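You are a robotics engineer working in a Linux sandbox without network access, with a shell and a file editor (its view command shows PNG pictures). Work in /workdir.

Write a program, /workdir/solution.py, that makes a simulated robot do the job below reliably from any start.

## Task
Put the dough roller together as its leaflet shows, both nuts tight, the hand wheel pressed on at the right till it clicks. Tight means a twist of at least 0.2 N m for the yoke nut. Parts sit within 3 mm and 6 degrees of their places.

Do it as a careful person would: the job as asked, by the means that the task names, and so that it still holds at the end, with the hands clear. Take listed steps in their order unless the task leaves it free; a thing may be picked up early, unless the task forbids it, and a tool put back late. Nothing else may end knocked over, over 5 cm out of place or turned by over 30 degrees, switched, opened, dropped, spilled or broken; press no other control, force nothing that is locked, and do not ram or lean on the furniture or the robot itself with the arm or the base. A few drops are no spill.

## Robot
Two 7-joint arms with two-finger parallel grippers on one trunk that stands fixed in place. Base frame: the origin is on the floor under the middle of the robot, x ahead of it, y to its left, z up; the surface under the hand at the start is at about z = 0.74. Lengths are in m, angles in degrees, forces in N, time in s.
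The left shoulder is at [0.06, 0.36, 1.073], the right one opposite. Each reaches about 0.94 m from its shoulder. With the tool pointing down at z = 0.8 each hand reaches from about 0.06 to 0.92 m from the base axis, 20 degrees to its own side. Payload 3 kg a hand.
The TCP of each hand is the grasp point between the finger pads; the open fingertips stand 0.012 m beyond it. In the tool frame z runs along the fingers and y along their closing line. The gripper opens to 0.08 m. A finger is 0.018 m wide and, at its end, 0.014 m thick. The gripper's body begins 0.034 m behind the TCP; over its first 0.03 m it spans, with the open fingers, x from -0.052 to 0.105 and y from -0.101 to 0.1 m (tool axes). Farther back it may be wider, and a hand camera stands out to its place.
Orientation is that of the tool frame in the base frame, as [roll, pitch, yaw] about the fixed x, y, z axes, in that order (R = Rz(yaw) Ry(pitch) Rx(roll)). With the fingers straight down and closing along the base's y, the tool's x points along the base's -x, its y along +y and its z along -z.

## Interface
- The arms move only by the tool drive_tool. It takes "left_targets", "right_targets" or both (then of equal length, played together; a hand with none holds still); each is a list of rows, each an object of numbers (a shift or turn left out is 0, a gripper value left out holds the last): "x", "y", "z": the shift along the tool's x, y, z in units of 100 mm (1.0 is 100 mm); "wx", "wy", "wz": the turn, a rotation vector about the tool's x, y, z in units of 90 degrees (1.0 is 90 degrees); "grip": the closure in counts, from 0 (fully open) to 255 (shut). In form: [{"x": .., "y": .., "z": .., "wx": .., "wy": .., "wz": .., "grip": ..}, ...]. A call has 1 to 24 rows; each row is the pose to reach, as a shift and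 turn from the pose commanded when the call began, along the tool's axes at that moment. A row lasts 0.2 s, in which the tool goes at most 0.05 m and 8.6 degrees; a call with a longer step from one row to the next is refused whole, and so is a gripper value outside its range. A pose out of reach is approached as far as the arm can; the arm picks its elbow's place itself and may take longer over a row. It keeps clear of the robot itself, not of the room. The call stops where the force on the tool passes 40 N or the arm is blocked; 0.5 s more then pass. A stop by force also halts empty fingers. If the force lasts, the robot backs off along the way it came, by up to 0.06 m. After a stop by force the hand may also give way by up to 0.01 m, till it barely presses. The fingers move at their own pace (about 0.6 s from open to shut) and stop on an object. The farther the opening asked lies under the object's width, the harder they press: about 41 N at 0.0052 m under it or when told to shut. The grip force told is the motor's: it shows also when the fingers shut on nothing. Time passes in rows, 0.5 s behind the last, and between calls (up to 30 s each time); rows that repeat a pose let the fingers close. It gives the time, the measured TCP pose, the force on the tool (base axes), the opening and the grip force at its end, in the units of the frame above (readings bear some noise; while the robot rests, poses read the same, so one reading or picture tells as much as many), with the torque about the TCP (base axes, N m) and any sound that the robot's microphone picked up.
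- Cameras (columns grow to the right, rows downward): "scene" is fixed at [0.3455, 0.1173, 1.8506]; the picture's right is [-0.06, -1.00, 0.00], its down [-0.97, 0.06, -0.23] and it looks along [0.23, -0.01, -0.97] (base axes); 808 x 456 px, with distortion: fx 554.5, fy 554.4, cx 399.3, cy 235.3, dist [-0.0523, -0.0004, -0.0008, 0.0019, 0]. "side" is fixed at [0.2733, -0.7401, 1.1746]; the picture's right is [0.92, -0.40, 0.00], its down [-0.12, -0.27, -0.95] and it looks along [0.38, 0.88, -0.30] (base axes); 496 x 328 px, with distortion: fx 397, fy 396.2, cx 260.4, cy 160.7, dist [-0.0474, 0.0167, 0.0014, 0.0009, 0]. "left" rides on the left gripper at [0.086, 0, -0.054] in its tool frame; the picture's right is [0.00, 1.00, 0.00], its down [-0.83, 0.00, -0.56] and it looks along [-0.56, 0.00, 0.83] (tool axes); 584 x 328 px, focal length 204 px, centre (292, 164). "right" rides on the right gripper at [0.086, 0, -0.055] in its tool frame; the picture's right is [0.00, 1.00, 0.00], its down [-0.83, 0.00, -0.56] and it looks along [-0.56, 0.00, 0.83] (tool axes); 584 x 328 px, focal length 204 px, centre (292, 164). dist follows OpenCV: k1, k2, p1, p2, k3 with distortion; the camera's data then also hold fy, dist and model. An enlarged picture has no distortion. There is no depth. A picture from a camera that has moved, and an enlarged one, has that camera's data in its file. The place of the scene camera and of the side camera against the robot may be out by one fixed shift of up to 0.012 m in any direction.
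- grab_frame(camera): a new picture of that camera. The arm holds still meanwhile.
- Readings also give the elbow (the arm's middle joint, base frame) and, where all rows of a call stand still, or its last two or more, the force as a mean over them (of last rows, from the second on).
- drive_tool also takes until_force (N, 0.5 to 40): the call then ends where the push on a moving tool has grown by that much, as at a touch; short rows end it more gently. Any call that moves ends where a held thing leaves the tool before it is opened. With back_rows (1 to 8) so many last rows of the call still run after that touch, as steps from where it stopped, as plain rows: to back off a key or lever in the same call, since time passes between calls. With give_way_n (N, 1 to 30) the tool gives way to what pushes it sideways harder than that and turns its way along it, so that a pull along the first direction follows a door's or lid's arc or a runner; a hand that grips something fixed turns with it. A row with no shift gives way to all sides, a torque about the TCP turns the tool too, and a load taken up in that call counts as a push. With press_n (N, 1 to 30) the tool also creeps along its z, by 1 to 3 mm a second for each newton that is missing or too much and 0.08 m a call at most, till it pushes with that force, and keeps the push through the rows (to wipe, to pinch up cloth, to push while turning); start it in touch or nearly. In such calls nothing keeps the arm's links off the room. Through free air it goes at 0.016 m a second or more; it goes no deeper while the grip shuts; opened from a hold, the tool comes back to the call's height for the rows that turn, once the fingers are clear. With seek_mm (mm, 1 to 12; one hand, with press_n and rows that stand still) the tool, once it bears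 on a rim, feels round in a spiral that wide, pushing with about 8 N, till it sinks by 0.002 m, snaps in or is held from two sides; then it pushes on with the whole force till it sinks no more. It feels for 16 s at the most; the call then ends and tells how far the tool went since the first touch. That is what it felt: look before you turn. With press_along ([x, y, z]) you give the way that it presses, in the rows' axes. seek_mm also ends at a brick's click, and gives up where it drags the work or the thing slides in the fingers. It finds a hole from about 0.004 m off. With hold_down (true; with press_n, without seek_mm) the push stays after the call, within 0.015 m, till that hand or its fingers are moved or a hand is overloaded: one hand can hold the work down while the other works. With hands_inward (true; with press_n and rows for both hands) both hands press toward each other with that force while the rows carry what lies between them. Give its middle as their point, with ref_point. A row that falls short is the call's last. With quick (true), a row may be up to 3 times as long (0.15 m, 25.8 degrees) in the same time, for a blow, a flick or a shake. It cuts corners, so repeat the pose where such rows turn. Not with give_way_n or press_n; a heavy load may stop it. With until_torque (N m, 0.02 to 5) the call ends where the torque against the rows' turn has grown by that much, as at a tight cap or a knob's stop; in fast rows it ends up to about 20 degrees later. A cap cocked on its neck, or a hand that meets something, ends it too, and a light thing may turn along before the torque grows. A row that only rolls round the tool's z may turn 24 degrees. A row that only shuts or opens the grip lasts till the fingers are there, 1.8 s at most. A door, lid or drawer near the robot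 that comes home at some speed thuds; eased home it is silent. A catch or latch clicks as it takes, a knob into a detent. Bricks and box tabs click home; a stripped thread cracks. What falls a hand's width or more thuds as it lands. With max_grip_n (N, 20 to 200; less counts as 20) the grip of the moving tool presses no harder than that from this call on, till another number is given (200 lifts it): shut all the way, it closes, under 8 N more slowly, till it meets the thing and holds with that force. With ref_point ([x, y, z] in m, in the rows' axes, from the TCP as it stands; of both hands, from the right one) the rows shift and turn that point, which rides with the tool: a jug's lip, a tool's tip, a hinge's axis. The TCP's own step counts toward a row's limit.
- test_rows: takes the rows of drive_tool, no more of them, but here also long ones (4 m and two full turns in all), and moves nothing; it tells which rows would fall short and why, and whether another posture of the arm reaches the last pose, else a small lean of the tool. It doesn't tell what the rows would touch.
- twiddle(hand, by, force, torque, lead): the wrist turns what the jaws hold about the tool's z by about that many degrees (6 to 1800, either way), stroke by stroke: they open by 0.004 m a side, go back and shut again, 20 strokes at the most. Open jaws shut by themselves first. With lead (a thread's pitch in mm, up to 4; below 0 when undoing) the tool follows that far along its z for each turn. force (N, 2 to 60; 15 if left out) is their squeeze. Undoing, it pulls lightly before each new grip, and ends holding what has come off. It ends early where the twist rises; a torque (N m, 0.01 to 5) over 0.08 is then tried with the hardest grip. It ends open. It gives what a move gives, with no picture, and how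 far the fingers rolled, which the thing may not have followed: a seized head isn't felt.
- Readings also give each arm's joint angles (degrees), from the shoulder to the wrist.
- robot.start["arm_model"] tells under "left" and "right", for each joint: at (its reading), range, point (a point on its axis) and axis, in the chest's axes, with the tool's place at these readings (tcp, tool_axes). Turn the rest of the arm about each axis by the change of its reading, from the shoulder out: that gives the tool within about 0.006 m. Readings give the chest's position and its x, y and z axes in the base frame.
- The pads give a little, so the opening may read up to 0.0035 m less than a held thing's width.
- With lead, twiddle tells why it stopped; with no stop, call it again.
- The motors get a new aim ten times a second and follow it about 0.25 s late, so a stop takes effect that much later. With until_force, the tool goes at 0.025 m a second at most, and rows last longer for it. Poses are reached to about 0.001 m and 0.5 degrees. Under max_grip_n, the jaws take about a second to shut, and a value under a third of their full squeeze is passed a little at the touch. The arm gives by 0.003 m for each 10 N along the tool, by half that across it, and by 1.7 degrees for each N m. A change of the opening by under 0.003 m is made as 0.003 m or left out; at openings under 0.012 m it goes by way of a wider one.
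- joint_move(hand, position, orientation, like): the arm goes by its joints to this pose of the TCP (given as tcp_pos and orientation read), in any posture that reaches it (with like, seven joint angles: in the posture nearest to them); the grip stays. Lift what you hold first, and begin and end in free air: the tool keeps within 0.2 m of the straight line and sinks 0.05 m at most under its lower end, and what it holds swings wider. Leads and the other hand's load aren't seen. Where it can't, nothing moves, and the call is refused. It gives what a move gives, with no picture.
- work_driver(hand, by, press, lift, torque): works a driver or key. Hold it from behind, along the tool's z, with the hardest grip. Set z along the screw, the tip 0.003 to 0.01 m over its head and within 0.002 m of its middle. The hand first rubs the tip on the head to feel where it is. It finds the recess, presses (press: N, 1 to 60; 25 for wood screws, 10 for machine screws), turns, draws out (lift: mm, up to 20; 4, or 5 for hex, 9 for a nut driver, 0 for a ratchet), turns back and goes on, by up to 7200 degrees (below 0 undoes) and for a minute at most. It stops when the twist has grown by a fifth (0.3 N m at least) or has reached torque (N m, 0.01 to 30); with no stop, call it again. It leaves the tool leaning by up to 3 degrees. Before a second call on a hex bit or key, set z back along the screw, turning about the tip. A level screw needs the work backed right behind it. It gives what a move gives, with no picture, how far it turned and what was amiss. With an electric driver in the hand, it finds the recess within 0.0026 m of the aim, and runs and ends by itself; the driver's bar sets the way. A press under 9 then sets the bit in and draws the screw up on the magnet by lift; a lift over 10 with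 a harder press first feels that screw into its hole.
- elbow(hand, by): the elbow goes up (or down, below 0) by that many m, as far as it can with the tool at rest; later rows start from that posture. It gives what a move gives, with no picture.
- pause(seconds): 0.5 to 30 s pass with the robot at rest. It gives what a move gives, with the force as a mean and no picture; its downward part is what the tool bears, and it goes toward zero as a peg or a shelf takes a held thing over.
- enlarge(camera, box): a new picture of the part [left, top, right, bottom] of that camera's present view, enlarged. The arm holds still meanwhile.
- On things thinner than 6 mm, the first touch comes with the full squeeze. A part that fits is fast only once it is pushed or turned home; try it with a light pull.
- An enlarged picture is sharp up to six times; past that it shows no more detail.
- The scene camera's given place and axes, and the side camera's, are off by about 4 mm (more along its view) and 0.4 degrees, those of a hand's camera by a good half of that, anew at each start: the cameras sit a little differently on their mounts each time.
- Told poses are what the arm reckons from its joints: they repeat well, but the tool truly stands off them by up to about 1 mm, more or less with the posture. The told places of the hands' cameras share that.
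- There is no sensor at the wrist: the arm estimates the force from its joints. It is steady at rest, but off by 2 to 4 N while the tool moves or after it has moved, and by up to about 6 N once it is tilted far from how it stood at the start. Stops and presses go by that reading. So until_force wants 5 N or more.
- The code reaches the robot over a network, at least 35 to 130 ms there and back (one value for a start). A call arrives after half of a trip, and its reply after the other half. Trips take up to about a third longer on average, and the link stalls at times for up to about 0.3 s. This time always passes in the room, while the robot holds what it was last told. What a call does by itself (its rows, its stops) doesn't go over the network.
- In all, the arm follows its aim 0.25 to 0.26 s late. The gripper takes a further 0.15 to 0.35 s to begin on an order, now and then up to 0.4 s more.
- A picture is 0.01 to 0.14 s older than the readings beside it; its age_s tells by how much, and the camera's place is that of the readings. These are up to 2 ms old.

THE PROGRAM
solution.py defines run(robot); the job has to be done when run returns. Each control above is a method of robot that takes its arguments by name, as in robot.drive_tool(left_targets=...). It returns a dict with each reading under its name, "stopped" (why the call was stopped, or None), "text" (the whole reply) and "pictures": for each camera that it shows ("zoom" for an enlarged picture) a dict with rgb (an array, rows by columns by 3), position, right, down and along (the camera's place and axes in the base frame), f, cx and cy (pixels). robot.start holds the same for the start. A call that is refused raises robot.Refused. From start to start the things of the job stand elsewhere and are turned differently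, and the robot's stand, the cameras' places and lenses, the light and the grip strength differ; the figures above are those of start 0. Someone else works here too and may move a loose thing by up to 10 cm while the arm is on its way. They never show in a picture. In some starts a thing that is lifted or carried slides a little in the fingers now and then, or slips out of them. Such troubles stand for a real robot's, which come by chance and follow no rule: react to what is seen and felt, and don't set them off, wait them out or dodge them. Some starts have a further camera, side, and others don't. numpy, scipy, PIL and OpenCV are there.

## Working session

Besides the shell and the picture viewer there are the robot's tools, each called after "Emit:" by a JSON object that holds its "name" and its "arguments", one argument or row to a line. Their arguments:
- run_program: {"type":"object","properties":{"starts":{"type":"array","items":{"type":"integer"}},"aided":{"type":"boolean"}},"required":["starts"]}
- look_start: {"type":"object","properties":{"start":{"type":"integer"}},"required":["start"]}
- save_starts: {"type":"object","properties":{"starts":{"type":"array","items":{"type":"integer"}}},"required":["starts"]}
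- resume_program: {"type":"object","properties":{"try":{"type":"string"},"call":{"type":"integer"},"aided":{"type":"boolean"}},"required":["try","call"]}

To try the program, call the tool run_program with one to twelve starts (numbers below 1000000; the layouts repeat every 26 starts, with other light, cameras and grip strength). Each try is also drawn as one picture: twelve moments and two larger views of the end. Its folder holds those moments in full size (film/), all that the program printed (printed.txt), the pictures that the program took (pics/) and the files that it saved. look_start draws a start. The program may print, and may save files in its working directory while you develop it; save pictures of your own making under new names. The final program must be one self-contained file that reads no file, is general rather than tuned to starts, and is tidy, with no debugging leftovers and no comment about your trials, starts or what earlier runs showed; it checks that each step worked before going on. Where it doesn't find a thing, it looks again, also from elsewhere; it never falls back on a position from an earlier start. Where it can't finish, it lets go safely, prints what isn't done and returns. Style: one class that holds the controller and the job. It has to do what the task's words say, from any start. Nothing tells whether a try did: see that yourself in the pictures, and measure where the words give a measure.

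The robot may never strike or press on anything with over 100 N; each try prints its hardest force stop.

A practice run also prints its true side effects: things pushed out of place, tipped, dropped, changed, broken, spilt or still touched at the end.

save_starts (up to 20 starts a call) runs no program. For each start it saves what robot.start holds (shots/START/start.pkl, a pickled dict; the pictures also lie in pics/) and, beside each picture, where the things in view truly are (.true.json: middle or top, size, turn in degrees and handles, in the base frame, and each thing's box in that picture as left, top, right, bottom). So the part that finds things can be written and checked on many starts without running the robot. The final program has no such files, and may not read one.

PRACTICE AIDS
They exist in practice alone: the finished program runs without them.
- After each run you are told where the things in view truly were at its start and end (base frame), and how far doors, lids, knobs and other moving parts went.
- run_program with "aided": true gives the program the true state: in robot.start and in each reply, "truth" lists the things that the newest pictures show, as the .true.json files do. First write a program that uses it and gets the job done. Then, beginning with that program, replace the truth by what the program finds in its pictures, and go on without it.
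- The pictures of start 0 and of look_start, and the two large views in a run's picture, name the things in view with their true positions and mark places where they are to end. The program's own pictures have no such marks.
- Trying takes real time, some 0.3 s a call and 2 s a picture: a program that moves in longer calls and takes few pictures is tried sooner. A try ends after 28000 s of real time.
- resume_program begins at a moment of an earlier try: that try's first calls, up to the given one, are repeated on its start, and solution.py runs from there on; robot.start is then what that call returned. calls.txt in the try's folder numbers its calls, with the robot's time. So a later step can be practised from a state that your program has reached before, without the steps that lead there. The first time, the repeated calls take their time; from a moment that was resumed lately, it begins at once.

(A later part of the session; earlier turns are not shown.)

```bash
cd /workdir && cat src/f1_robot.py src/f2_find.py
```

```text
# -------------------------------------------------------------------------------------- the job

TABLE_Z, HOVER, RELEASE = 740, 70, 5
OFFSETS = np.array([(0, 0), (0, 0)] + [(radius * np.cos(angle), radius * np.sin(angle)) for radius in (0.8, 1.6)
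                                       for angle in np.radians((0, 180, 90, 270))])


class DoughRollerJob:
    """Drives the robot, keeps track of where everything is, and works through the leaflet."""

    def __init__(self, robot):
        self.robot = robot
        self.reading = robot.start
        self.arms = [arm_of(robot.start, name) for name in ("left", "right")]
        self.scene = camera_of(robot.start, "scene")
        self.board = pose(on_level(picture_of(robot.start["pictures"]["scene"]), self.scene.centre, TABLE_Z + BOARD_SIZE[2]))
        self.frame, self.leaflet = self.board, (LEAFLET_ZONE, self.board)
        self.field = np.vstack([arc((0, 0, 0), 2, radius, spacing=40)[:, :3] for radius in (60, 150, 250)])
        self.parts, self.mirages = [], []

    # -- readings and motion

    def call(self, control, **arguments):
        reply = getattr(self.robot, control)(**arguments)
        if "left_tcp_pos" in reply:
            self.reading = reply
        return reply

    def tool(self, arm):
        return tool_of(self.reading, arm.name)

    def width(self, arm):
        return self.reading[arm.name + "_width"] * 1000

    def force(self, arm):
        return np.array(self.reading[arm.name + "_wrist_force"])

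    def drive(self, arm, poses, stride=45, **options):
        """Move the tool through poses; False if it was stopped.

        Rows count from the commanded pose, which is tracked here. The joints stick a little, so
        small misses correct that reckoning only in part.
        """
        steps = in_steps(arm.aim, poses, stride)
        while steps:
            batch, steps = steps[:20], steps[20:]
            reply = self.call("drive_tool", **{arm.name + "_targets": rows_for(arm.aim, batch)}, **options)
            if reply["stopped"]:
                arm.aim = self.tool(arm)
                return False
            miss = step_of(inv(batch[-1]) @ self.tool(arm))
            arm.aim = batch[-1] @ motion(miss * np.clip(max(norm(miss[:3]), 2 * norm(miss[3:])) - 0.8, 0.25, 1))
            steps = in_steps(arm.aim, steps, 49, 8.5)
        return True

    def feel(self, arm, goal, stride=4, force=9):
        """Move straight to a pose, but only till the tool touches something; give the mm left."""
        self.drive(arm, [goal], stride, until_force=force)
        return gap(self.tool(arm), goal)[0]

    def grip(self, arm, opening):
        counts = int(np.clip(round(255 * (1 - opening / 80)), 0, 255))
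        self.call("drive_tool", **{arm.name + "_targets": [{"grip": counts}]})

    def in_reach(self, arm, poses):
        rows = rows_for(arm.aim, thinned(poses, 24))
        return "fall short" not in self.call("test_rows", **{arm.name + "_targets": rows})["text"]

    def bodies(self, *without):
        """The frame and the parts that are not held, as shapes with poses."""
        without = [*without, *(arm.holds for arm in self.arms)]
        return [(FRAME.shape, self.frame)] + [
            (item.kind.shape, item.where if item.seat is None else self.frame @ item.seat)
            for item in self.parts if all(item is not other for other in without)]

    def sight_blocks(self, *without):
        return [(CHOCKS, self.board), *self.bodies(*without)]

    def ground(self, *without):
        fixed = [(BOARD.shape, self.board), self.leaflet]
        return height_map(self.board[:3, 3], self.board[2, 3] - BOARD_SIZE[2], fixed + self.bodies(*without))

    def carried(self, arm):
        """Points on the hand and on what it holds, in the tool frame."""
        points = hand_points(self.width(arm))
        if arm.holds:
            points = np.vstack([points, apply(inv(arm.grasp), skin([arm.holds.kind.shape.bounds], 6.5))])
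        return points

    def make_way(self, arm):
        """Send the other arm home."""
        for other in self.arms:
            if other is not arm and gap(self.tool(other), other.home)[0] > 30:
                self.drive(other, route(other, self.tool(other), other.home, self.ground(), self.carried(other)))

    def travel(self, arm, goal):
        """Take the tool over everything to a pose in free air; False if it cannot get there."""
        self.make_way(arm)
        way = route(arm, self.tool(arm), goal, self.ground(), self.carried(arm))
        if not self.in_reach(arm, way):
            return False
        return self.drive(arm, way) and gap(self.tool(arm), goal)[0] < 8

    # -- pictures

    def picture(self, camera, point=None, radius=None):
        """A picture from the scene camera or from a hand's, enlarged round a point if one is given."""
        carrier = SAME if camera is self.scene else self.tool(camera)
        pixel = half = camera.size / 2
        if point is not None:
            local = apply(inv(carrier @ camera.mount @ camera.trim), point)
            slant = local[:2] / max(local[2], 1)
            half = np.clip(camera.f * radius / max(local[2], 1), camera.size / 12, half)
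            pixel = np.clip(camera.centre + camera.f * slant * (1 + camera.barrel * slant @ slant), half, camera.size - half)
        box = [int(value) for value in np.round([*(pixel - half), *(pixel + half)])]
        data = self.call("enlarge", camera=camera.name, box=box)["pictures"]["zoom"]
        fingers = [] if camera is self.scene else [(finger_shape(self.width(camera)), carrier), (HOUSING, carrier)]
        return picture_of(data, camera.trim, fingers)

    def clear_view(self):
        """Perch the hands where they hide least of the board from the scene camera."""
        points = apply(self.board, self.field)
        for arm in self.arms:
            hiding = [shade(arm, tool, self.scene.mount[:3, 3], points) for tool in arm.perches]
            perch = arm.perches[np.argmin(hiding + 0.004 * np.arange(len(hiding)))]
            if gap(self.tool(arm), perch)[0] > 30:
                self.drive(arm, route(arm, self.tool(arm), perch, self.ground(), self.carried(arm)))

    def viewpoints(self, point, distance):
        """Bring one hand's camera after another to bear on a point, each time from a new side."""
        attitudes = np.array([turn(Z, yaw) @ turn(Y, lean) @ DOWN for yaw in range(0, 360, 15) for lean in (-12, 0, 14)])
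        cameras = attitudes @ self.arms[0].mount
        tools = np.array([pose(point - camera[:3, 2] * distance - camera[:3, 3]) for camera in cameras]) @ attitudes
        ground, points = self.ground(), hand_points(80)
        blocked = [0 if headroom(ground, apply(tool, points))[-1] > 25 else np.inf for tool in tools]
        costs = np.array([strain(arm, tools) + blocked + (np.inf if arm.holds else 0) for arm in self.arms])
        while np.isfinite(costs.min()):
            side, index = np.unravel_index(costs.argmin(), costs.shape)
            likeness = np.exp(-(norm(cameras[:, :3, 2] - cameras[index, :3, 2], axis=1) / 0.5) ** 2)
            costs = np.where(likeness > 0.85, np.inf, costs + 8 * likeness + (np.arange(2) != side)[:, None] * 4)
            if self.travel(self.arms[side], tools[index]):
                yield self.arms[side]

    def outlooks(self, point, distance=300):
        """Cameras that see a point: first the scene camera, then the hands' from some sides."""
        self.clear_view()
        return chain([self.scene], islice(self.viewpoints(point, distance), 3))

    # -- finding things

    def calibrate(self, arm):
        """Find how a hand's camera sits on its mount, from the finger pads in its picture."""
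        tool, pads = self.tool(arm), kind("pads", pad_shape(self.width(arm)))
        picture = self.picture(arm, tool[:3, 3], 60)
        told, picture.fingers, best = picture.view, (), 0.55
        for offset in product((-4, 0, 4), repeat=3):
            picture.view = told @ shift(*offset)
            fit([picture], pads.shape, tool, np.zeros((6, 6)), (), (4, 2, 1, 0.5), (4, 4, 6, 0, 0, 0.3))
            share = sighting([picture], pads, tool).share
            if share > best:
                best, arm.trim = share, inv(tool @ arm.mount) @ picture.view

    def find_board(self):
        """The board's known size also tells how far off the scene camera is."""
        middle = self.board[:3, 3]
        for camera in self.outlooks(middle, 460):
            picture = self.picture(camera)
            told = picture.view
            guess = scan(picture, BOARD.shape, [self.board @ turn(Z, yaw) for yaw in range(-200, 20, 2)], 300, 6)[0][1]
            where = fit([picture], BOARD.shape, guess, np.diag((20, 20, 0, 0, 0, 3)), (), (20, 10, 5, 3),
                        np.multiply((0, 0, 12, 0.4, 0.4, 0), camera is self.scene))
            if sighting([picture], BOARD, where).share > 0.35:
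                camera.trim = camera.trim @ inv(told) @ picture.view
                self.board = self.frame = where @ turn(Z, 0 if where[:2, 1] @ where[:2, 3] > 0 else 180)
                self.field = list(product(range(-420, 421, 60), range(-180, 221, 50), [0]))
                self.leaflet = LEAFLET_ZONE, self.board @ shift(0, BOARD_SIZE[1] / 2 + 5, -BOARD_SIZE[2])
                return
        raise RuntimeError("the board with the parts was not found")

    def find_leaflet(self):
        """The leaflet is only in the way; while it is not found, the hands keep off all its ground."""
        guesses = [self.leaflet[1] @ shift(y=30) @ turn(Z, yaw) for yaw in range(-12, 13)]
        board = [(BOARD.shape, self.board)]
        for camera in self.outlooks(apply(self.board, (0, 130, 50))):
            picture = self.picture(camera, apply(self.board, (0, 260, 100)), 320)
            matches = scan(picture, LEAFLET.shape, guesses, 110, 3, board)
            seen = refit([picture], LEAFLET, distinct(matches, 3, 15, 4), (10, 0, 0, 2), board, (8, 4, 3))
            if seen.share > 0.2 and (inv(self.leaflet[1]) @ seen.where)[1, 3] > -5:
                self.leaflet = leaflet_shape(8), seen.where
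                return

    def find_frame(self):
        """Find the frame anywhere on the board."""
        for camera in self.outlooks(self.frame[:3, 3]):
            picture = self.picture(camera, self.frame[:3, 3], 260)
            guesses = [self.frame @ turn(Z, yaw) for yaw in range(0, 180, 4)]
            seen = self.measure_frame(camera, scan(picture, FRAME.shape, guesses, 220, 3, [self.leaflet])[0][1])
            if seen.share > 0.3:
                self.frame = seen.where
                return
        raise RuntimeError("the frame was not found")

    def measure_frame(self, camera, guess):
        """Fit the frame, with what is already on it, near a guessed pose."""
        picture = self.picture(camera, apply(guess, (0, 0, 60)), 150)
        slack = (4, 0 if camera is self.scene else 2, 0, 3)
        sightings = []
        for flip in HALF_TURN:
            guesses = [guess @ flip @ turn(Z, yaw) for yaw in range(-4, 5, 2)]
            rough = scan(picture, FRAME.shape, guesses, 25, 1.5)[0][1]
            seated = [(item.kind.shape, rough @ item.seat) for item in self.parts if item.seat is not None]
            sightings.append(refit([picture], FRAME, [rough], slack, seated, (4, 2, 1, 0.8)))
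        fitted = any(item.seat is not None for item in self.parts)
        return min(sightings, key=lambda seen: gap(seen.where, self.frame)[1]) if fitted else likeliest(sightings)

    def align_scene(self):
        """Correct the scene camera by where a hand's camera sees the frame."""
        for arm in islice(self.viewpoints(apply(self.frame, (0, 0, 65)), 270), 4):
            before, close = self.frame, self.measure_frame(arm, self.frame)
            self.find_frame()
            if close.share > 0.4 and np.less(gap(before, self.frame), (2, 1)).all() and gap(before, close.where)[1] < 3:
                change = close.where @ inv(self.frame)
                self.scene.trim = inv(self.scene.mount) @ change @ self.scene.mount @ self.scene.trim
                self.frame, self.board = close.where, change @ self.board
                self.leaflet = self.leaflet[0], change @ self.leaflet[1]
                return
        raise RuntimeError("no hand's camera could see the frame")

    def level_at(self, place):
        """The height of what a part lying there rests on."""
        if (abs(apply(inv(self.frame), place)[:2]) < BASE_CORNER[:2]).all():
            return self.frame[2, 3] + BASE_CORNER[2]
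        on_board = (abs(apply(inv(self.board), place)[:2]) < BOARD_SIZE[:2] / 2 + 2).all()
        return self.board[2, 3] - (0 if on_board else BOARD_SIZE[2])

    def missing(self, what):
        return len(what.seats) - sum(item.kind is what for item in self.parts)

    def leads(self, what, pictures, places, reach):
        """Yield rough poses in which a part of this kind may be, the likeliest first."""
        if what.name in RACKS:
            yield self.board @ pose(RACKS[what.name])
        known = [(TOWERS, self.frame), (CHOCKS, self.board), self.leaflet, *self.bodies()[1:]]
        grain, matches = max(1.5, what.shape.radius / 30), []
        for picture, place in zip(pictures, places):
            if what.shape.radius < 30:
                matches += busy_spots(picture, place + Z * 15, reach, known)
            else:
                matches += scan(picture, what.shape, lyings(what, place, place[2], grain), reach, grain, known)
        yield from distinct(sorted(matches, key=lambda match: -match[0]), 10, 20, 360)

    def search(self, camera, places, reach):
        """Look round these places for the parts that are missing, the large ones first."""
        pictures = [self.picture(camera, place, reach + 60) for place in places]
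        for what in filter(self.missing, BY_SIZE):
            sightings = []
            for rough in self.leads(what, pictures, places, reach):
                picture = self.picture(camera, rough[:3, 3], what.shape.radius + 30)
                seen = recognise(picture, what, rough, self.level_at, self.sight_blocks())
                if convincing(picture, seen) and not self.spoken_for(seen, sightings):
                    sightings.append(seen)
                if sum(seen.share > 0.45 or seen.evidence > 60 for seen in sightings) == self.missing(what):
                    break
            sightings.sort(key=lambda seen: -seen.share)
            self.parts += [part(what, seen.where) for seen in sightings[:self.missing(what)]]

    def spoken_for(self, seen, sightings):
        """Whether a place is taken by another part, or was found empty from close by."""
        place = seen.where[:3, 3]
        bodies = [*self.bodies()[1:], *((other.kind.shape, other.where) for other in sightings)]
        return (any(touches(body, apply(inv(where), [place]), 3) for body, where in bodies)
                or any(what is seen.kind and norm(place - spot) < 5 for what, spot in self.mirages))

    def find_parts(self):
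        """Search the board and the table round it, with the hands' cameras too if need be."""
        places = apply(self.board, list(product(range(-375, 376, 250), (-95, 140), [0])))
        self.clear_view()
        self.search(self.scene, places, 175)
        for place in places:
            if not any(map(self.missing, STEPS)):
                return
            for arm in islice(self.viewpoints(place, 330), 1):
                self.search(arm, [place], 160)
```

```bash
cd /workdir && cat src/f3_plan.py src/f4_work.py; cat t2.py; cat devlog.py; cat build.sh; cat ed.py
```

```text
    # -- planning

    def pick_costs(self, grasps, where, ground):
        """For each arm the cost of each grasp on a part lying so, and the openings to come with."""
        tools = where @ grasps.tools
        strains = np.array([strain(arm, tools) for arm in self.arms])
        costs, openings = np.full(len(tools), np.inf), np.zeros(len(tools))
        for index in np.flatnonzero(np.isfinite(strains).any(0)):
            width = grasps.widths[index]
            for room, penalty in ((16, 0), (10, 0.5), (6, 1.5)):
                if costs[index] > penalty:
                    cost = penalty + crowding(ground, hand_way(tools[index], width, room))[0]
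                    costs[index], openings[index] = min((costs[index], openings[index]), (cost, width + room))
        return strains + costs + grasps.costs, openings

    def placings(self, what, grasps, targets, costs, ground):
        """The ways to bring a part to a target, the easiest first; `costs` are by arm and grasp.

        A target holds poses of the part that differ only in place and heading, with their costs.
        """
        table = [np.empty((0, 5))]
        for number, target in enumerate(targets):
            suited = (lowest(target.poses[0] @ grasps.tools) > self.board[2, 3] + 1) & (grasps.fits | (target.seat is None))
            for side, arm in enumerate(self.arms):
                usable = np.flatnonzero(np.isfinite(costs[side]) & suited)
                usable = usable[np.argsort(costs[side, usable])[:max(40, 60000 // len(target.poses))]]
                total = (target.costs[:, None] + costs[side, usable]
                         + strain(arm, target.poses[:, None] @ grasps.tools[usable]))
                spots, columns = np.nonzero(np.isfinite(total))
                table.append(np.c_[total[spots, columns], np.tile((number, side), (len(spots), 1)), spots, usable[columns]])
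        table = np.vstack(table)

        def surcharge(row):
            number, side, spot, index = table[row, 1:].astype(int)
            target, grasp, width = targets[number], grasps.tools[index], grasps.widths[index]
            cost, lift = crowding(ground, hand_way(target.poses[spot] @ grasp, width, RELEASE),
                                  0 if target.seat is None else what.fall)
            if np.isfinite(cost) and touches(what.shape, apply(grasp, hand_points(width + 4)), 1.0):
                cost = np.inf
            return cost, Record(arm=self.arms[side], grasps=grasps, index=index, grasp=grasp, width=width,
                                lift=lift, goal=target.poses[spot], seat=target.seat)

        for cost, _, move in ranked(table[:, 0], surcharge):
            move.cost = cost
            yield move

    def moves(self, item, grasps, targets, ground, count):
        """Some different ways to take a part from where it lies to a target, the easiest first."""
        costs, openings = self.pick_costs(grasps, item.where, ground)
        moves = list(islice(varied(self.placings(item.kind, grasps, targets, costs, ground)), count))
        for move in moves:
            move.item, move.opening = item, openings[move.index]
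        return moves

    def seat_targets(self, what):
        taken = [item.seat[:3, 3] for item in self.parts if item.kind is what and item.seat is not None]
        return [Record(poses=np.array([self.frame @ seat @ alike]), costs=np.zeros(1), seat=seat @ alike)
                for seat in what.seats if all(norm(seat[:3, 3] - place) > 10 for place in taken)
                for alike in what.alike]

    def board_targets(self, what, rests, ground, avoid=None):
        """Free spots on the board, at a cost that tells how easily the part goes on from there."""
        spots = apply(self.board, [(x, y, 0) for x in range(-340, 341, 40) for y in range(-135, 136, 30)])
        disc = np.vstack([arc((0, 0, 0), 2, share, spacing=0.1)[:, :3] for share in np.linspace(0.1, 1, 10)])
        spots = [spot for spot in spots if avoid is None or norm(spot - avoid) > 170]
        places = np.array([pose(spot) @ turn(Z, yaw) for spot in spots for yaw in range(0, 360, 30)])
        room = np.repeat([-np.minimum(clearances(ground, spot + disc * 110)[:, -1] + 30, 0).mean() / 10 for spot in spots], 12)
        free = np.tile(what.grasps.costs, (2, 1))
        finishes = islice(self.placings(what, what.grasps, self.seat_targets(what), free, ground), 150)
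        finishes = {(move.arm.name, move.index): move for move in reversed(list(finishes))}.values()
        targets = []
        for rest in rests:
            flat = resting(what.shape, rest, (0, 0), 0)
            footprint = apply(flat, skin([what.shape.bounds + [[-8], [8]]], 9)) * (1, 1, 0)
            fits = np.array([abs(clearances(ground, apply(place, footprint))).max() < 2 for place in places])
            lying = places[fits] @ flat
            onward = [15 + misturn(what, rest) / 6 + norm(lying[:, :3, 3] - self.frame[:3, 3], axis=1) / 200]
            onward += [move.cost + strain(move.arm, lying @ move.grasp) for move in finishes if lowest(flat @ move.grasp) > 1]
            targets += [Record(poses=places[fits] @ resting(what.shape, tilt @ rest, (0, 0), 0), seat=None,
                               costs=np.min(onward, axis=0) + room[fits] + cost) for tilt, cost in what.tilts if fits.any()]
        return targets

    def drag_targets(self, item, without):
        """Places along a roller's axis to which the way is free."""
        ground = height_map(self.board[:3, 3], self.board[2, 3], self.bodies(item, *without))
        points = np.vstack([arc((x, 0, 0), 0, 19 if abs(x) < 66 else 7, spacing=4)[:, :3] for x in range(-92, 113, 4)])
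        points = points[points[:, 2] > -14]
        poses = [item.where @ shift(x) for way in (-1, 1) for x in takewhile(
            lambda x: headroom(ground, apply(item.where @ shift(x), points))[1] > 0, way * np.arange(15, 76, 15))]
        return [Record(poses=np.array([where]), costs=np.zeros(1), seat=None) for where in poses]

    def effort(self, item, ground):
        """How hard it is to get a part from where it lies to its seat, in one move or in two."""
        what = item.kind
        for move in self.moves(item, what.grasps, self.seat_targets(what), ground, 1):
            return move.cost
        targets = self.board_targets(what, better_rests(item) or what.rests[:1], ground)
        return 25 + min((move.cost for move in self.moves(item, what.grasps, targets, ground, 1)), default=75)

    def relay_moves(self, item, without=()):
        """Yield moves that leave a part better placed, the surer kinds of move first."""
        what, ground = item.kind, self.ground(item, *without)
        effort, same = self.effort(item, ground), [rest_of(what, item.where)]
        ways = [(what.grasps, better_rests(item)), (what.grasps, same),
                (drag_grasps(what), None) if what.spin is X else (rough_grasps(what, item.where), same)]
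        for grasps, rests in ways:
            if rests:
                moves = self.moves(item, grasps, self.board_targets(what, rests, ground), ground, 6)
            else:
                moves = [move for target in (self.drag_targets(item, without) if rests is None else ())
                         for move in self.moves(item, grasps, [target], ground, 2)]
            for move in moves:
                move.lying = settled(what, move.goal, self.board[2, 3])
                move.onward = self.effort(part(what, move.lying), ground)
            moves = [move for move in moves if move.onward < effort - 3]
            yield from sorted(moves, key=lambda move: move.cost + move.onward / 2)

    def clearing_moves(self, item):
        """Yield moves that take a loose neighbour away where that frees a part."""
        place = item.where[:3, 3]
        others = [other for other in self.parts if other.seat is None and other is not item and other.kind is not WHEEL]
        others = sorted(others, key=lambda other: norm(other.where[:3, 3] - place) - other.kind.shape.radius)[:4]
        for group in chain(combinations(others, 1), combinations(others, 2)):
            if self.effort(item, self.ground(item, *group)) < 25 or next(self.relay_moves(item, group), None):
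                other, ground = group[0], self.ground(group[0])
                targets = self.board_targets(other.kind, [rest_of(other.kind, other.where)], ground, place)
                for grasps in (other.kind.grasps, rough_grasps(other.kind, other.where)):
                    for move in self.moves(other, grasps, targets, ground, 3):
                        move.lying = settled(other.kind, move.goal, self.board[2, 3])
                        yield move

    def workable(self, move):
        """Ask the robot whether the arm really gets to the part and on to its goal."""
        arm = move.arm
        self.make_way(arm)
        pick, place = move.item.where @ move.grasp, shift(z=move.lift) @ move.goal @ move.grasp
        ground, points = self.ground(), hand_points(move.opening)
        there = route(arm, arm.aim, backed_off(pick, HOVER), ground, points)
        onward = route(arm, pick, shift(z=50) @ place, ground, points) if move.grasps.lifts else [pick]
        return self.in_reach(arm, [*thinned(there, 10), pick, *thinned(onward, 12), place])

    def plan(self, items):
        """The next move for one of the parts: to its seat if that is easy, else by way of the board."""
        what = items[0].kind
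        direct = [move for item in items for move in self.moves(item, what.grasps, self.seat_targets(what), self.ground(item), 8)]
        direct.sort(key=lambda move: move.cost)
        easy = [move for move in direct if move.cost < 12 or what is WHEEL]
        moves = chain(easy, *map(self.relay_moves, items), direct[len(easy):], *map(self.clearing_moves, items))
        return next(filter(self.workable, moves), None)

    # -- handling

    def locate(self, arm, item):
        """Measure a part that lies in front of the camera; False if it is not there."""
        what, others = item.kind, self.bodies(item)
        picture = self.picture(arm, item.where[:3, 3], what.shape.radius + 15)
        turned = [pose(item.where[:3, 3], (turn(Z, angle) @ item.where)[:3, :3]) for angle in (0, -8, 8)]
        guesses = [item.where, *scan(picture, what.shape, turned, 10, 0.7, 2)]
        slack = np.r_[3 - 2.7 * abs(item.where[2, :3]), 0.3 + 4 * abs(item.where[2, :3])]
        score, where = refit([picture], what, guesses, slack, others)
        if score > 0.35:
            item.where = where
        return score > 0.35

    def take(self, item, move):
        """Look at a part from close by, grasp it and lift it."""
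        arm = move.arm
        self.grip(arm, min(80, move.width + 30))
        if not self.travel(arm, backed_off(item.where @ move.grasp, HOVER)) or not self.locate(arm, item):
            return False
        self.grip(arm, move.opening)
        tool = item.where @ move.grasp
        self.drive(arm, [backed_off(tool, HOVER - 20)])
        if self.feel(arm, tool, 5) > 3:
            self.drive(arm, [backed_off(self.tool(arm), HOVER)])
            return False
        self.grip(arm, 0)
        if abs(self.width(arm) - move.width + 0.8) > 2:
            self.grip(arm, move.opening)
            self.drive(arm, [backed_off(self.tool(arm), HOVER)])
            return False
        arm.holds, arm.grasp = item, inv(item.where) @ self.tool(arm)
        arm.grasp[:3, 3] += arm.grasp[:3, 1] * (arm.grasp[:3, 1] @ (move.grasp - arm.grasp)[:3, 3])
        self.drive(arm, [shift(z=30) @ self.tool(arm)], 15)
        return True

    def let_go(self, arm, distance=50):
        self.grip(arm, self.width(arm) + RELEASE + 1)
        arm.holds = None
        self.drive(arm, [backed_off(self.tool(arm), distance)], 20)

    def set_down(self, item, move):
        """Lay the held part on the board."""
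        arm = move.arm
        if not self.travel(arm, shift(z=20) @ move.goal @ arm.grasp):
            return False
        self.feel(arm, shift(z=-1) @ move.goal @ arm.grasp, 2, 7)
        self.let_go(arm, HOVER)
        item.where = move.lying
        return self.locate(arm, item)

    def sight(self, arm, seat):
        """Measure the held part and the frame in the same pictures."""
        what = arm.holds.kind
        held = self.tool(arm) @ inv(arm.grasp)
        close = self.picture(arm, held[:3, 3] - Z * 8, what.shape.radius + 18)
        wide = self.picture(arm)
        score, held = refit([close], what, [held], [0.7, 0.7, 0.7, 1.5, 1.5, 1.5], self.bodies())
        others = [*self.bodies()[1:], (what.shape, held)]
        firm, frame = refit([close, wide], FRAME, [self.frame], [1.5, 1.5, 0.7, 0.1, 0.1, 0.7], others)
        arm.grasp, self.frame = inv(held) @ self.tool(arm), frame
        return score > 0.3 and firm > 0.3

    def insert(self, item, move):
        """Line the held part up with its guides and slide it home."""
        arm, what = move.arm, item.kind
        way = X if what is WHEEL else Z

        def tool_at(distance, offset=(0, 0, 0)):
            return self.frame @ pose(way * distance + offset) @ move.seat @ arm.grasp

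        if not self.travel(arm, tool_at(what.entry + 8)):
            return False
        across = np.array([Y, np.cross(way, Y)])
        for offset in OFFSETS @ across:
            if not self.sight(arm, move.seat):
                return False
            self.drive(arm, [tool_at(what.entry + 3, offset)])
            depth = move.lift if move.lift else -1.0
            left = self.feel(arm, tool_at(max(depth, what.entry - 7), offset), 2)
            if left < 3 and depth < what.entry - 7:
                left = self.feel(arm, tool_at(depth, offset), 3)
            if left < 3 or what in (NUT, WHEEL):
                return True
            self.drive(arm, [pose(self.frame[:3, :3] @ way * 8) @ self.tool(arm)])
        return False

from off import *
def plan_job(s):
    job=job_for(s,'tmp/layout%d.pkl'%s); job.make_way=lambda a:None; return job
def play(job,kinds=STEPS):
    out=[]
    for what in STEPS:
        for _ in what.seats:
            for k in range(6):
                items=[p for p in job.parts if p.kind is what and p.seat is None]
                move=job.plan(items) if what in kinds else None
                if move is None:
                    if what in kinds: out.append('FAIL '+' '.join('%s%s'%(i.kind.name,apply(inv(job.board),i.where[:3,3]).round()) for i in items))
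                    items[0].seat=job.seat_targets(what)[0].seat
                    break
                item=move.item
                if move.seat is None: out.append('%s(%s %s %.0f m%.0f)'%('drag' if not move.grasps.lifts else 'rough' if move.grasps.play else 'relay',item.kind.name[:3],move.arm.name[0],move.cost,misturn(item.kind,item.where))); item.where=move.lying
                else: out.append('%s:%s%.0f'%(what.name[:3],move.arm.name[0],move.cost)); item.seat=move.seat; break
            else: out.append('LOOP'); items[0].seat=job.seat_targets(what)[0].seat
    return out
if __name__=='__main__':
  for s in map(int,sys.argv[1:]):
    t=time.time(); out=play(plan_job(s))
    print(s,'%.0fs'%(time.time()-t),' '.join(out),flush=True)
import pickle, time, traceback
np.set_printoptions(precision=2,suppress=True,linewidth=220)
_LOG=open('log.txt','w'); _N=[0]; _J=[None]
def log(*a): print(*a,file=_LOG); _LOG.flush()
def brief(T): return '(%.1f %.1f %.1f | %s)'%(*T[:3,3],' '.join('%.1f'%a for a in Rotation.from_matrix(T[:3,:3]).as_euler('xyz',degrees=True)))
def draw(pic,items,others=()):
    im=pic.rgb[...,::-1].copy()
    for k,(body,where) in enumerate(items):
        _,px,_,_=edge_pixels(pic,body,where,[*others,*pic.fingers])
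        for u,v in px:
            if 0<=u<im.shape[1]-1 and 0<=v<im.shape[0]-1: im[int(round(v)),int(round(u))]=[(0,255,0),(255,255,0),(255,0,255)][k%3]
    return im
_refit=refit; QUIET=[0]
def refit(pictures,what,guesses,slack,others=(),*a,**k):
    r=_refit(pictures,what,guesses,slack,others,*a,**k)
    if not QUIET[0]:
        _N[0]+=1; w=r.where
        log('    fit%03d %s %.2f/%.0f %s d'%(_N[0],what.name,r.share,r.evidence,brief(w)),step_of(inv(guesses[0])@w),'n%d'%len(guesses))
        cv2.imwrite('fit%03d.jpg'%_N[0],draw(pictures[0],[(what.shape,w)],others),[cv2.IMWRITE_JPEG_QUALITY,90])
    return r
def _short(x):
    if isinstance(x,np.ndarray): return brief(x) if x.shape==(4,4) else str(x)
    if isinstance(x,Record):
        if hasattr(x,'goal'): return '<move %s cost %.1f lift %.1f open %.0f grasp %s seat %s>'%(x.arm.name,x.cost,x.lift,x.opening,brief(x.grasp),brief(x.goal) if x.seat is None else 'S'+brief(x.seat))
        if hasattr(x,'kind'): return '<%s %s>'%(x.kind.name,brief(x.where))
        return getattr(x,'name','rec')
    if isinstance(x,(list,tuple)): return '['+', '.join(map(_short,x[:3]))+(' ..%d'%len(x) if len(x)>3 else '')+']'
    return '%.2f'%x if isinstance(x,float) else str(x)
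_D=[0]
def _trace(name,entry=True):
    f=getattr(DoughRollerJob,name,None)
    if f is None: return
    def g(self,*a,**k):
        _J[0]=self
        if entry: log(' '*_D[0]+'> %s #%d t%.0f'%(name,_C[0],self.reading['time']),*map(_short,a))
        _D[0]+=1; t=time.process_time()
        try: r=f(self,*a,**k)
        finally: _D[0]-=1
        if entry or r is not True: log(' '*_D[0]+'< %s'%name,_short(r),'cpu %.1f'%(time.process_time()-t),*([] if entry else map(_short,a)))
        return r
    setattr(DoughRollerJob,name,g)
_C=[0]; _call=DoughRollerJob.call
def _logged(self,control,**k):
    _C[0]+=1; r=_call(self,control,**k)
    extra=[l for l in r['text'].split('\n') if l and not l.startswith(('left_','right_','chest','time','left joints','right joints','every row'))] if control not in('enlarge','grab_frame') else []
    h=k.get('hand') or ('left' if 'left_targets' in k else 'right')
    if extra or r.get('stopped'): log('      !',_C[0],control,h,r.get('stopped'),' / '.join(extra)[:420])
    if control in('drive_tool','twiddle','pause') and (len(k)>1 or control!='drive_tool' or 'grip' in k[h+'_targets'][0]):
        log('      .',_C[0],control,{a:b for a,b in k.items() if 'targets' not in a},brief(tool_of(r,h)),'F',r[h+'_wrist_force'],'T',r[h+'_torque'],'w %.1f'%(r[h+'_width']*1000))
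    return r
DoughRollerJob.call=_logged
for _n in 'survey calibrate plan take insert sight let_go screw press check search relay set_down refind_frame reseat'.split(): _trace(_n)
for _n in 'travel locate'.split(): _trace(_n,False)
_feel=DoughRollerJob.feel
def _f(self,arm,goal,*a,**k):
    r=_feel(self,arm,goal,*a,**k); log('      feel left %.1f'%r,self.frame[:3,:3].T@(goal-self.tool(arm))[:3,3]); return r
DoughRollerJob.feel=_f
def dump(job,name):
    pickle.dump(dict(board=job.board,frame=job.frame,leaflet=job.leaflet,parts=[(p.kind.name,p.where,p.seat) for p in job.parts],arms=[(a.trim,a.grasp,None if a.holds is None else [p is a.holds for p in job.parts].index(True)) for a in job.arms],call=_C[0]),open(name,'wb'))
def load(job,path):
    d=pickle.load(open(path,'rb')); K={k.name:k for k in STEPS}
    job.board,job.frame,job.leaflet=d['board'],d['frame'],d['leaflet']; job.parts=[Record(kind=K[n],where=w,seat=s) for n,w,s in d['parts']]
    for a,(t,g,h) in zip(job.arms,d['arms']): a.trim,a.grasp,a.holds=t,g,None if h is None else job.parts[h]
    _C[0]=d['call']
def resume(robot,s,path):
    job=DoughRollerJob(Record(start=pickle.load(open('/workdir/shots/%d/start.pkl'%s,'rb')))); job.robot=robot; load(job,path)
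    job.call('pause',seconds=0.5)
    for a in job.arms: a.aim=job.tool(a)
    return job
#!/bin/sh
# build.sh -> final ; build.sh x.py -> dev build with logging and x.py
cd /workdir
if [ -z "$1" ]; then cat src/*.py > solution.py; else cat src/*.py devlog.py "$@" > solution.py; fi
python3 -c "import ast;ast.parse(open('solution.py').read())"
def sub(f,a,b):
    f='/workdir/'+f; s=open(f).read(); assert s.count(a)==1,(f,s.count(a),a); open(f,'w').write(s.replace(a,b,1))
def between(f,a,b,new):
    f='/workdir/'+f; s=open(f).read(); i=s.index(a); j=s.index(b,i+1) if b else len(s); open(f,'w').write(s[:i]+new+s[j:])
```

```bash
cd /workdir && cat off.py; cat t3.py; cat x1.py; cat x3.py; cat emu.py; ls tmp | head -80
```

```text
import glob,pickle,time,json,sys,os
for _f in sorted(glob.glob('/workdir/src/[a-e]*_*.py')): exec(compile(open(_f).read(),_f,'exec'))
exec(compile(''.join(open(f).read() for f in sorted(glob.glob('/workdir/src/f*.py'))),'job','exec'))
os.makedirs('/workdir/tmp',exist_ok=True); _cwd=os.getcwd(); os.chdir('/workdir/tmp')
exec(open('/workdir/devlog.py').read()); os.chdir(_cwd); QUIET[0]=1
sys.path.insert(0,'/workdir')
from mont import mont
KN={'roller frame':FRAME,'bronze bearing':BEARING,'drive roller':DRIVE,'blue spacer':SPACER,'pressure roller':PRESSURE,'roller yoke':YOKE,'yoke nut':NUT,'dough chute':CHUTE,'hand wheel':WHEEL}
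K={k.name:k for k in [FRAME,*STEPS]}
def job_for(s,state=None):
    job=DoughRollerJob(Record(start=pickle.load(open(f'/workdir/shots/{s}/start.pkl','rb'))))
    job.in_reach=lambda *a:True
    if state: load(job,state)
    return job
def fitrec(path):
    d=pickle.load(open(path,'rb')); pics=[]
    for p in d['pics']:
        rgb=cv2.imdecode(p['png'],1); pics.append(Record(rgb=rgb,view=p['view'],f=p['f'],centre=p['centre'],fingers=p['fingers'],slopes=slopes(rgb)))
    return Record(pics=pics,what=K[d['what']],guesses=d['guesses'],slack=d['slack'],others=[(K[n].shape,T) for n,T in d['others'] if n],where=d['where'],score=d['score'])
short=_short
from t2 import *
def why(s,name,xy):
    job=plan_job(s); item=min((p for p in job.parts if p.kind.name==name),key=lambda p:norm(p.where[:2,3]-xy)); what=item.kind
    g=job.ground(item); tools=item.where@what.grasps.tools
    st=np.array([strain(a,tools) for a in job.arms]); c,o=job.pick_costs(what,item.where,g)
    print(s,name,'board pos',apply(inv(job.board),item.where[:3,3]),'reach',np.isfinite(st).sum(1),'free',np.isfinite(c).sum(1),'min stretch',[posture(a,tools)[0][tools[:,2,2]<-.4].min().round() for a in job.arms])
    for side in (0,1):
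        for i in np.argsort(c[side])[:5]:
            if np.isfinite(c[side,i]): print('   ',side,'%.1f'%c[side,i],'w',what.grasps.widths[i],brief(tools[i]),np.round(posture(job.arms[side],tools[i])))
    T=job.board_targets(what,item.where,g); print('    targets',len(T),[len(t.poses) for t in T[:1]],'moves',len(list(islice(job.moves(what,item.where,T,g),50))))
    print('    near',[(p.kind.name,round(norm((p.where-item.where)[:2,3]))) for p in job.parts if p is not item and norm((p.where-item.where)[:2,3])<130],'frame',apply(inv(job.frame),item.where[:3,3]).round())
    return job,item
if __name__=='__main__':
  for a in [(0,'bearing',(843,387)),(9,'bearing',(847,384)),(6,'bearing',(634,685)),(4,'spacer',(891,379)),(3,'bearing',(744,-128)),(7,'yoke',(525,-299))]: why(*a)
KN={'roller frame':FRAME,'bronze bearing':BEARING,'drive roller':DRIVE,'blue spacer':SPACER,'pressure roller':PRESSURE,'roller yoke':YOKE,'yoke nut':NUT,'dough chute':CHUTE,'hand wheel':WHEEL}
def from_truth(job,truth):
    seen={(t['name'],tuple(t['centre'])):t for t in truth}
    for t in seen.values():
        if t['name'] not in KN: continue
        k=KN[t['name']]; c=np.array(t['centre'])*1000; W=shift(*c)@turn(Z,t['yaw'])
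        if k is FRAME: job.frame=shift(z=-66)@W; continue
        if k is DRIVE: W=W@turn(Z,-90)@shift(-9); job.board=W@shift(275,-120,-20)
        if k is PRESSURE: W=W@turn(Z,-90)
        if k is WHEEL: W=W@turn(Z,90)@shift(-10)
        job.parts.append(part(k,W))
    job.leaflet=(shape(boxes=[[(-290,178+24*k,-12),(290,400,21+33*k)] for k in range(8)]),job.board)
def update(job,arm,item):
    r=job.call('grab_frame',camera=arm.name)
    c=[t for t in r['truth'] if KN.get(t['name']) is item.kind]
    t=min(c,key=lambda t:norm(np.array(t['centre'])*1000-item.where[:3,3]))
    item.where=shift(*np.array(t['centre'])*1000)@turn(Z,t['yaw']); log('truth update',brief(item.where))
def screw(job,arm):
    for k in range(6):
        r=job.call('twiddle',hand=arm.name,by=1800,lead=1.0,torque=0.3); arm.aim=job.tool(arm)
        log(r['text'][:900] if k==0 else '')
        cv2.imwrite('nut%d_%d.jpg'%(_C[0],k),job.picture(arm,job.tool(arm)[:3,3],40).rgb[...,::-1])
        if r['stopped'] or 'twist' in r['text']: break
def run(robot):
    job=DoughRollerJob(robot)
    from_truth(job,robot.start['truth']); log(len(job.parts))
    for arm in job.arms: job.calibrate(arm); log(step_of(arm.trim),brief(job.frame))
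    for what in [BEARING,DRIVE,SPACER,PRESSURE,YOKE,NUT,CHUTE]:
        for _ in what.seats:
            dump(job,'state%03d.pkl'%_C[0])
            for k in range(5):
                item,move=job.plan([p for p in job.parts if p.kind is what and p.seat is None])
                if not move: return
                if not job.take(item,move): update(job,move.arm,item); continue
                if move.seat is not None: break
                job.set_down(item,move)
            else: return
            if not job.insert(item,move): return
            if what is NUT: dump(job,'state%03d.pkl'%_C[0]); screw(job,move.arm)
            job.let_go(move.arm); item.seat=move.seat
            pic=job.picture(move.arm,(job.frame@item.seat)[:3,3],what.shape.radius+20)
            refit([pic],what,[job.frame@item.seat],[1.5,1.5,1.5,2,2,2],job.bodies(item))
    dump(job,'state%03d.pkl'%_C[0])
def snap(job,arm,name,pt=None,r=60):
    cv2.imwrite(name+'.jpg',job.picture(arm,job.tool(arm)[:3,3] if pt is None else pt,r).rgb[...,::-1])
def run(robot):
    job=resume(robot,2,'/workdir/runs/011_start2/state310.pkl')
    item,move=job.plan([p for p in job.parts if p.kind is WHEEL])
    if not job.take(item,move): return
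    arm=move.arm; snap(job,arm,'a')
    job.insert(item,move); snap(job,arm,'b'); dump(job,'state%03d.pkl'%_C[0])
    for f in (10,15,20):
        goal=job.frame@shift(-6)@move.seat@arm.grasp
        job.feel(arm,goal,1.0,f); job.call('pause',seconds=0.5,) 
        job.sight(arm,move.seat); log('wheel in frame',brief(inv(job.frame)@job.tool(arm)@inv(arm.grasp)))
    snap(job,arm,'c')
from off import *
SV={int(p.split('start')[1].split('/')[0])%26:p for p in glob.glob('/workdir/runs/01[78]_start*/survey.pkl')}
class Fake:
    """scene-only robot made of stored tiles"""
    def __init__(s,n):
        s.d=d=pickle.load(open(SV[n],'rb')); s.start=d['start']; s.n=0
        s.tiles=[dict(t,rgb=cv2.imdecode(t['rgb'],1)) for t in d['tiles']]
    def enlarge(s,camera,box):
        assert camera=='scene'; s.n+=1
        c=s.start['pictures']['scene']; k=c['dist'][0]
        def und(p):
            q=(np.array(p,float)-(c['cx'],c['cy']))/c['f']; x=q
            for _ in range(4): x=q/(1+k*x@x)
            return x
        a,b=und(box[:2]),und(box[2:]); f=min(808/(b-a)[0],455/(b-a)[1]); m=(a+b)/2; cx,cy=404-f*m[0],227.5-f*m[1]
        out=None
        for t in [s.d['wide'],*s.tiles]:
            r=f/t['f']; img=t['rgb']
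            if r<0.8: img=cv2.GaussianBlur(img,(0,0),0.35/r)
            M=np.array([[r,0,cx-.5-r*(t['cx']-.5)],[0,r,cy-.5-r*(t['cy']-.5)]])
            if out is None:
                out=cv2.warpAffine(img,M,(808,455),flags=cv2.INTER_CUBIC,borderMode=cv2.BORDER_REPLICATE); base=out.astype(np.float32); 
                if r<1.15: break
                continue
            w=cv2.warpAffine(img,M,(808,455),flags=cv2.INTER_CUBIC); k_=cv2.erode(cv2.warpAffine(np.ones(img.shape[:2],np.uint8),M,(808,455),flags=cv2.INTER_NEAREST),np.ones((5,5)))>0
            if k_.sum()>100:
                g=(base[k_].mean(0)/w[k_].mean(0)); out[k_]=np.clip(w[k_]*g,0,255)
        return dict(text='',pictures=dict(zoom=dict(s.d['wide'],rgb=out,f=f,cx=cx,cy=cy)))
def emu_job(n):
    job=DoughRollerJob(Fake(n)); job.clear_view=lambda p:None; job.make_way=lambda a:None; job.in_reach=lambda *a:True; job.travel=lambda *a:False
    return job
def truths(job): return list({(t['name'],tuple(t['centre'])):t for t in job.robot.d['truth']}.values())
if __name__=='__main__':
    mont([pickle.load(open(SV[n],'rb'))['first']['rgb'][...,::-1] for n in range(13) if n!=6],3,'v/m.png',0.6)
a.txt
fingers.pkl
layout0.pkl
layout1.pkl
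layout10.pkl
layout11.pkl
layout12.pkl
layout2.pkl
layout3.pkl
layout4.pkl
layout5.pkl
layout6.pkl
layout7.pkl
layout8.pkl
layout9.pkl
log.txt
o1.txt
o2.txt
src_ctx3
```

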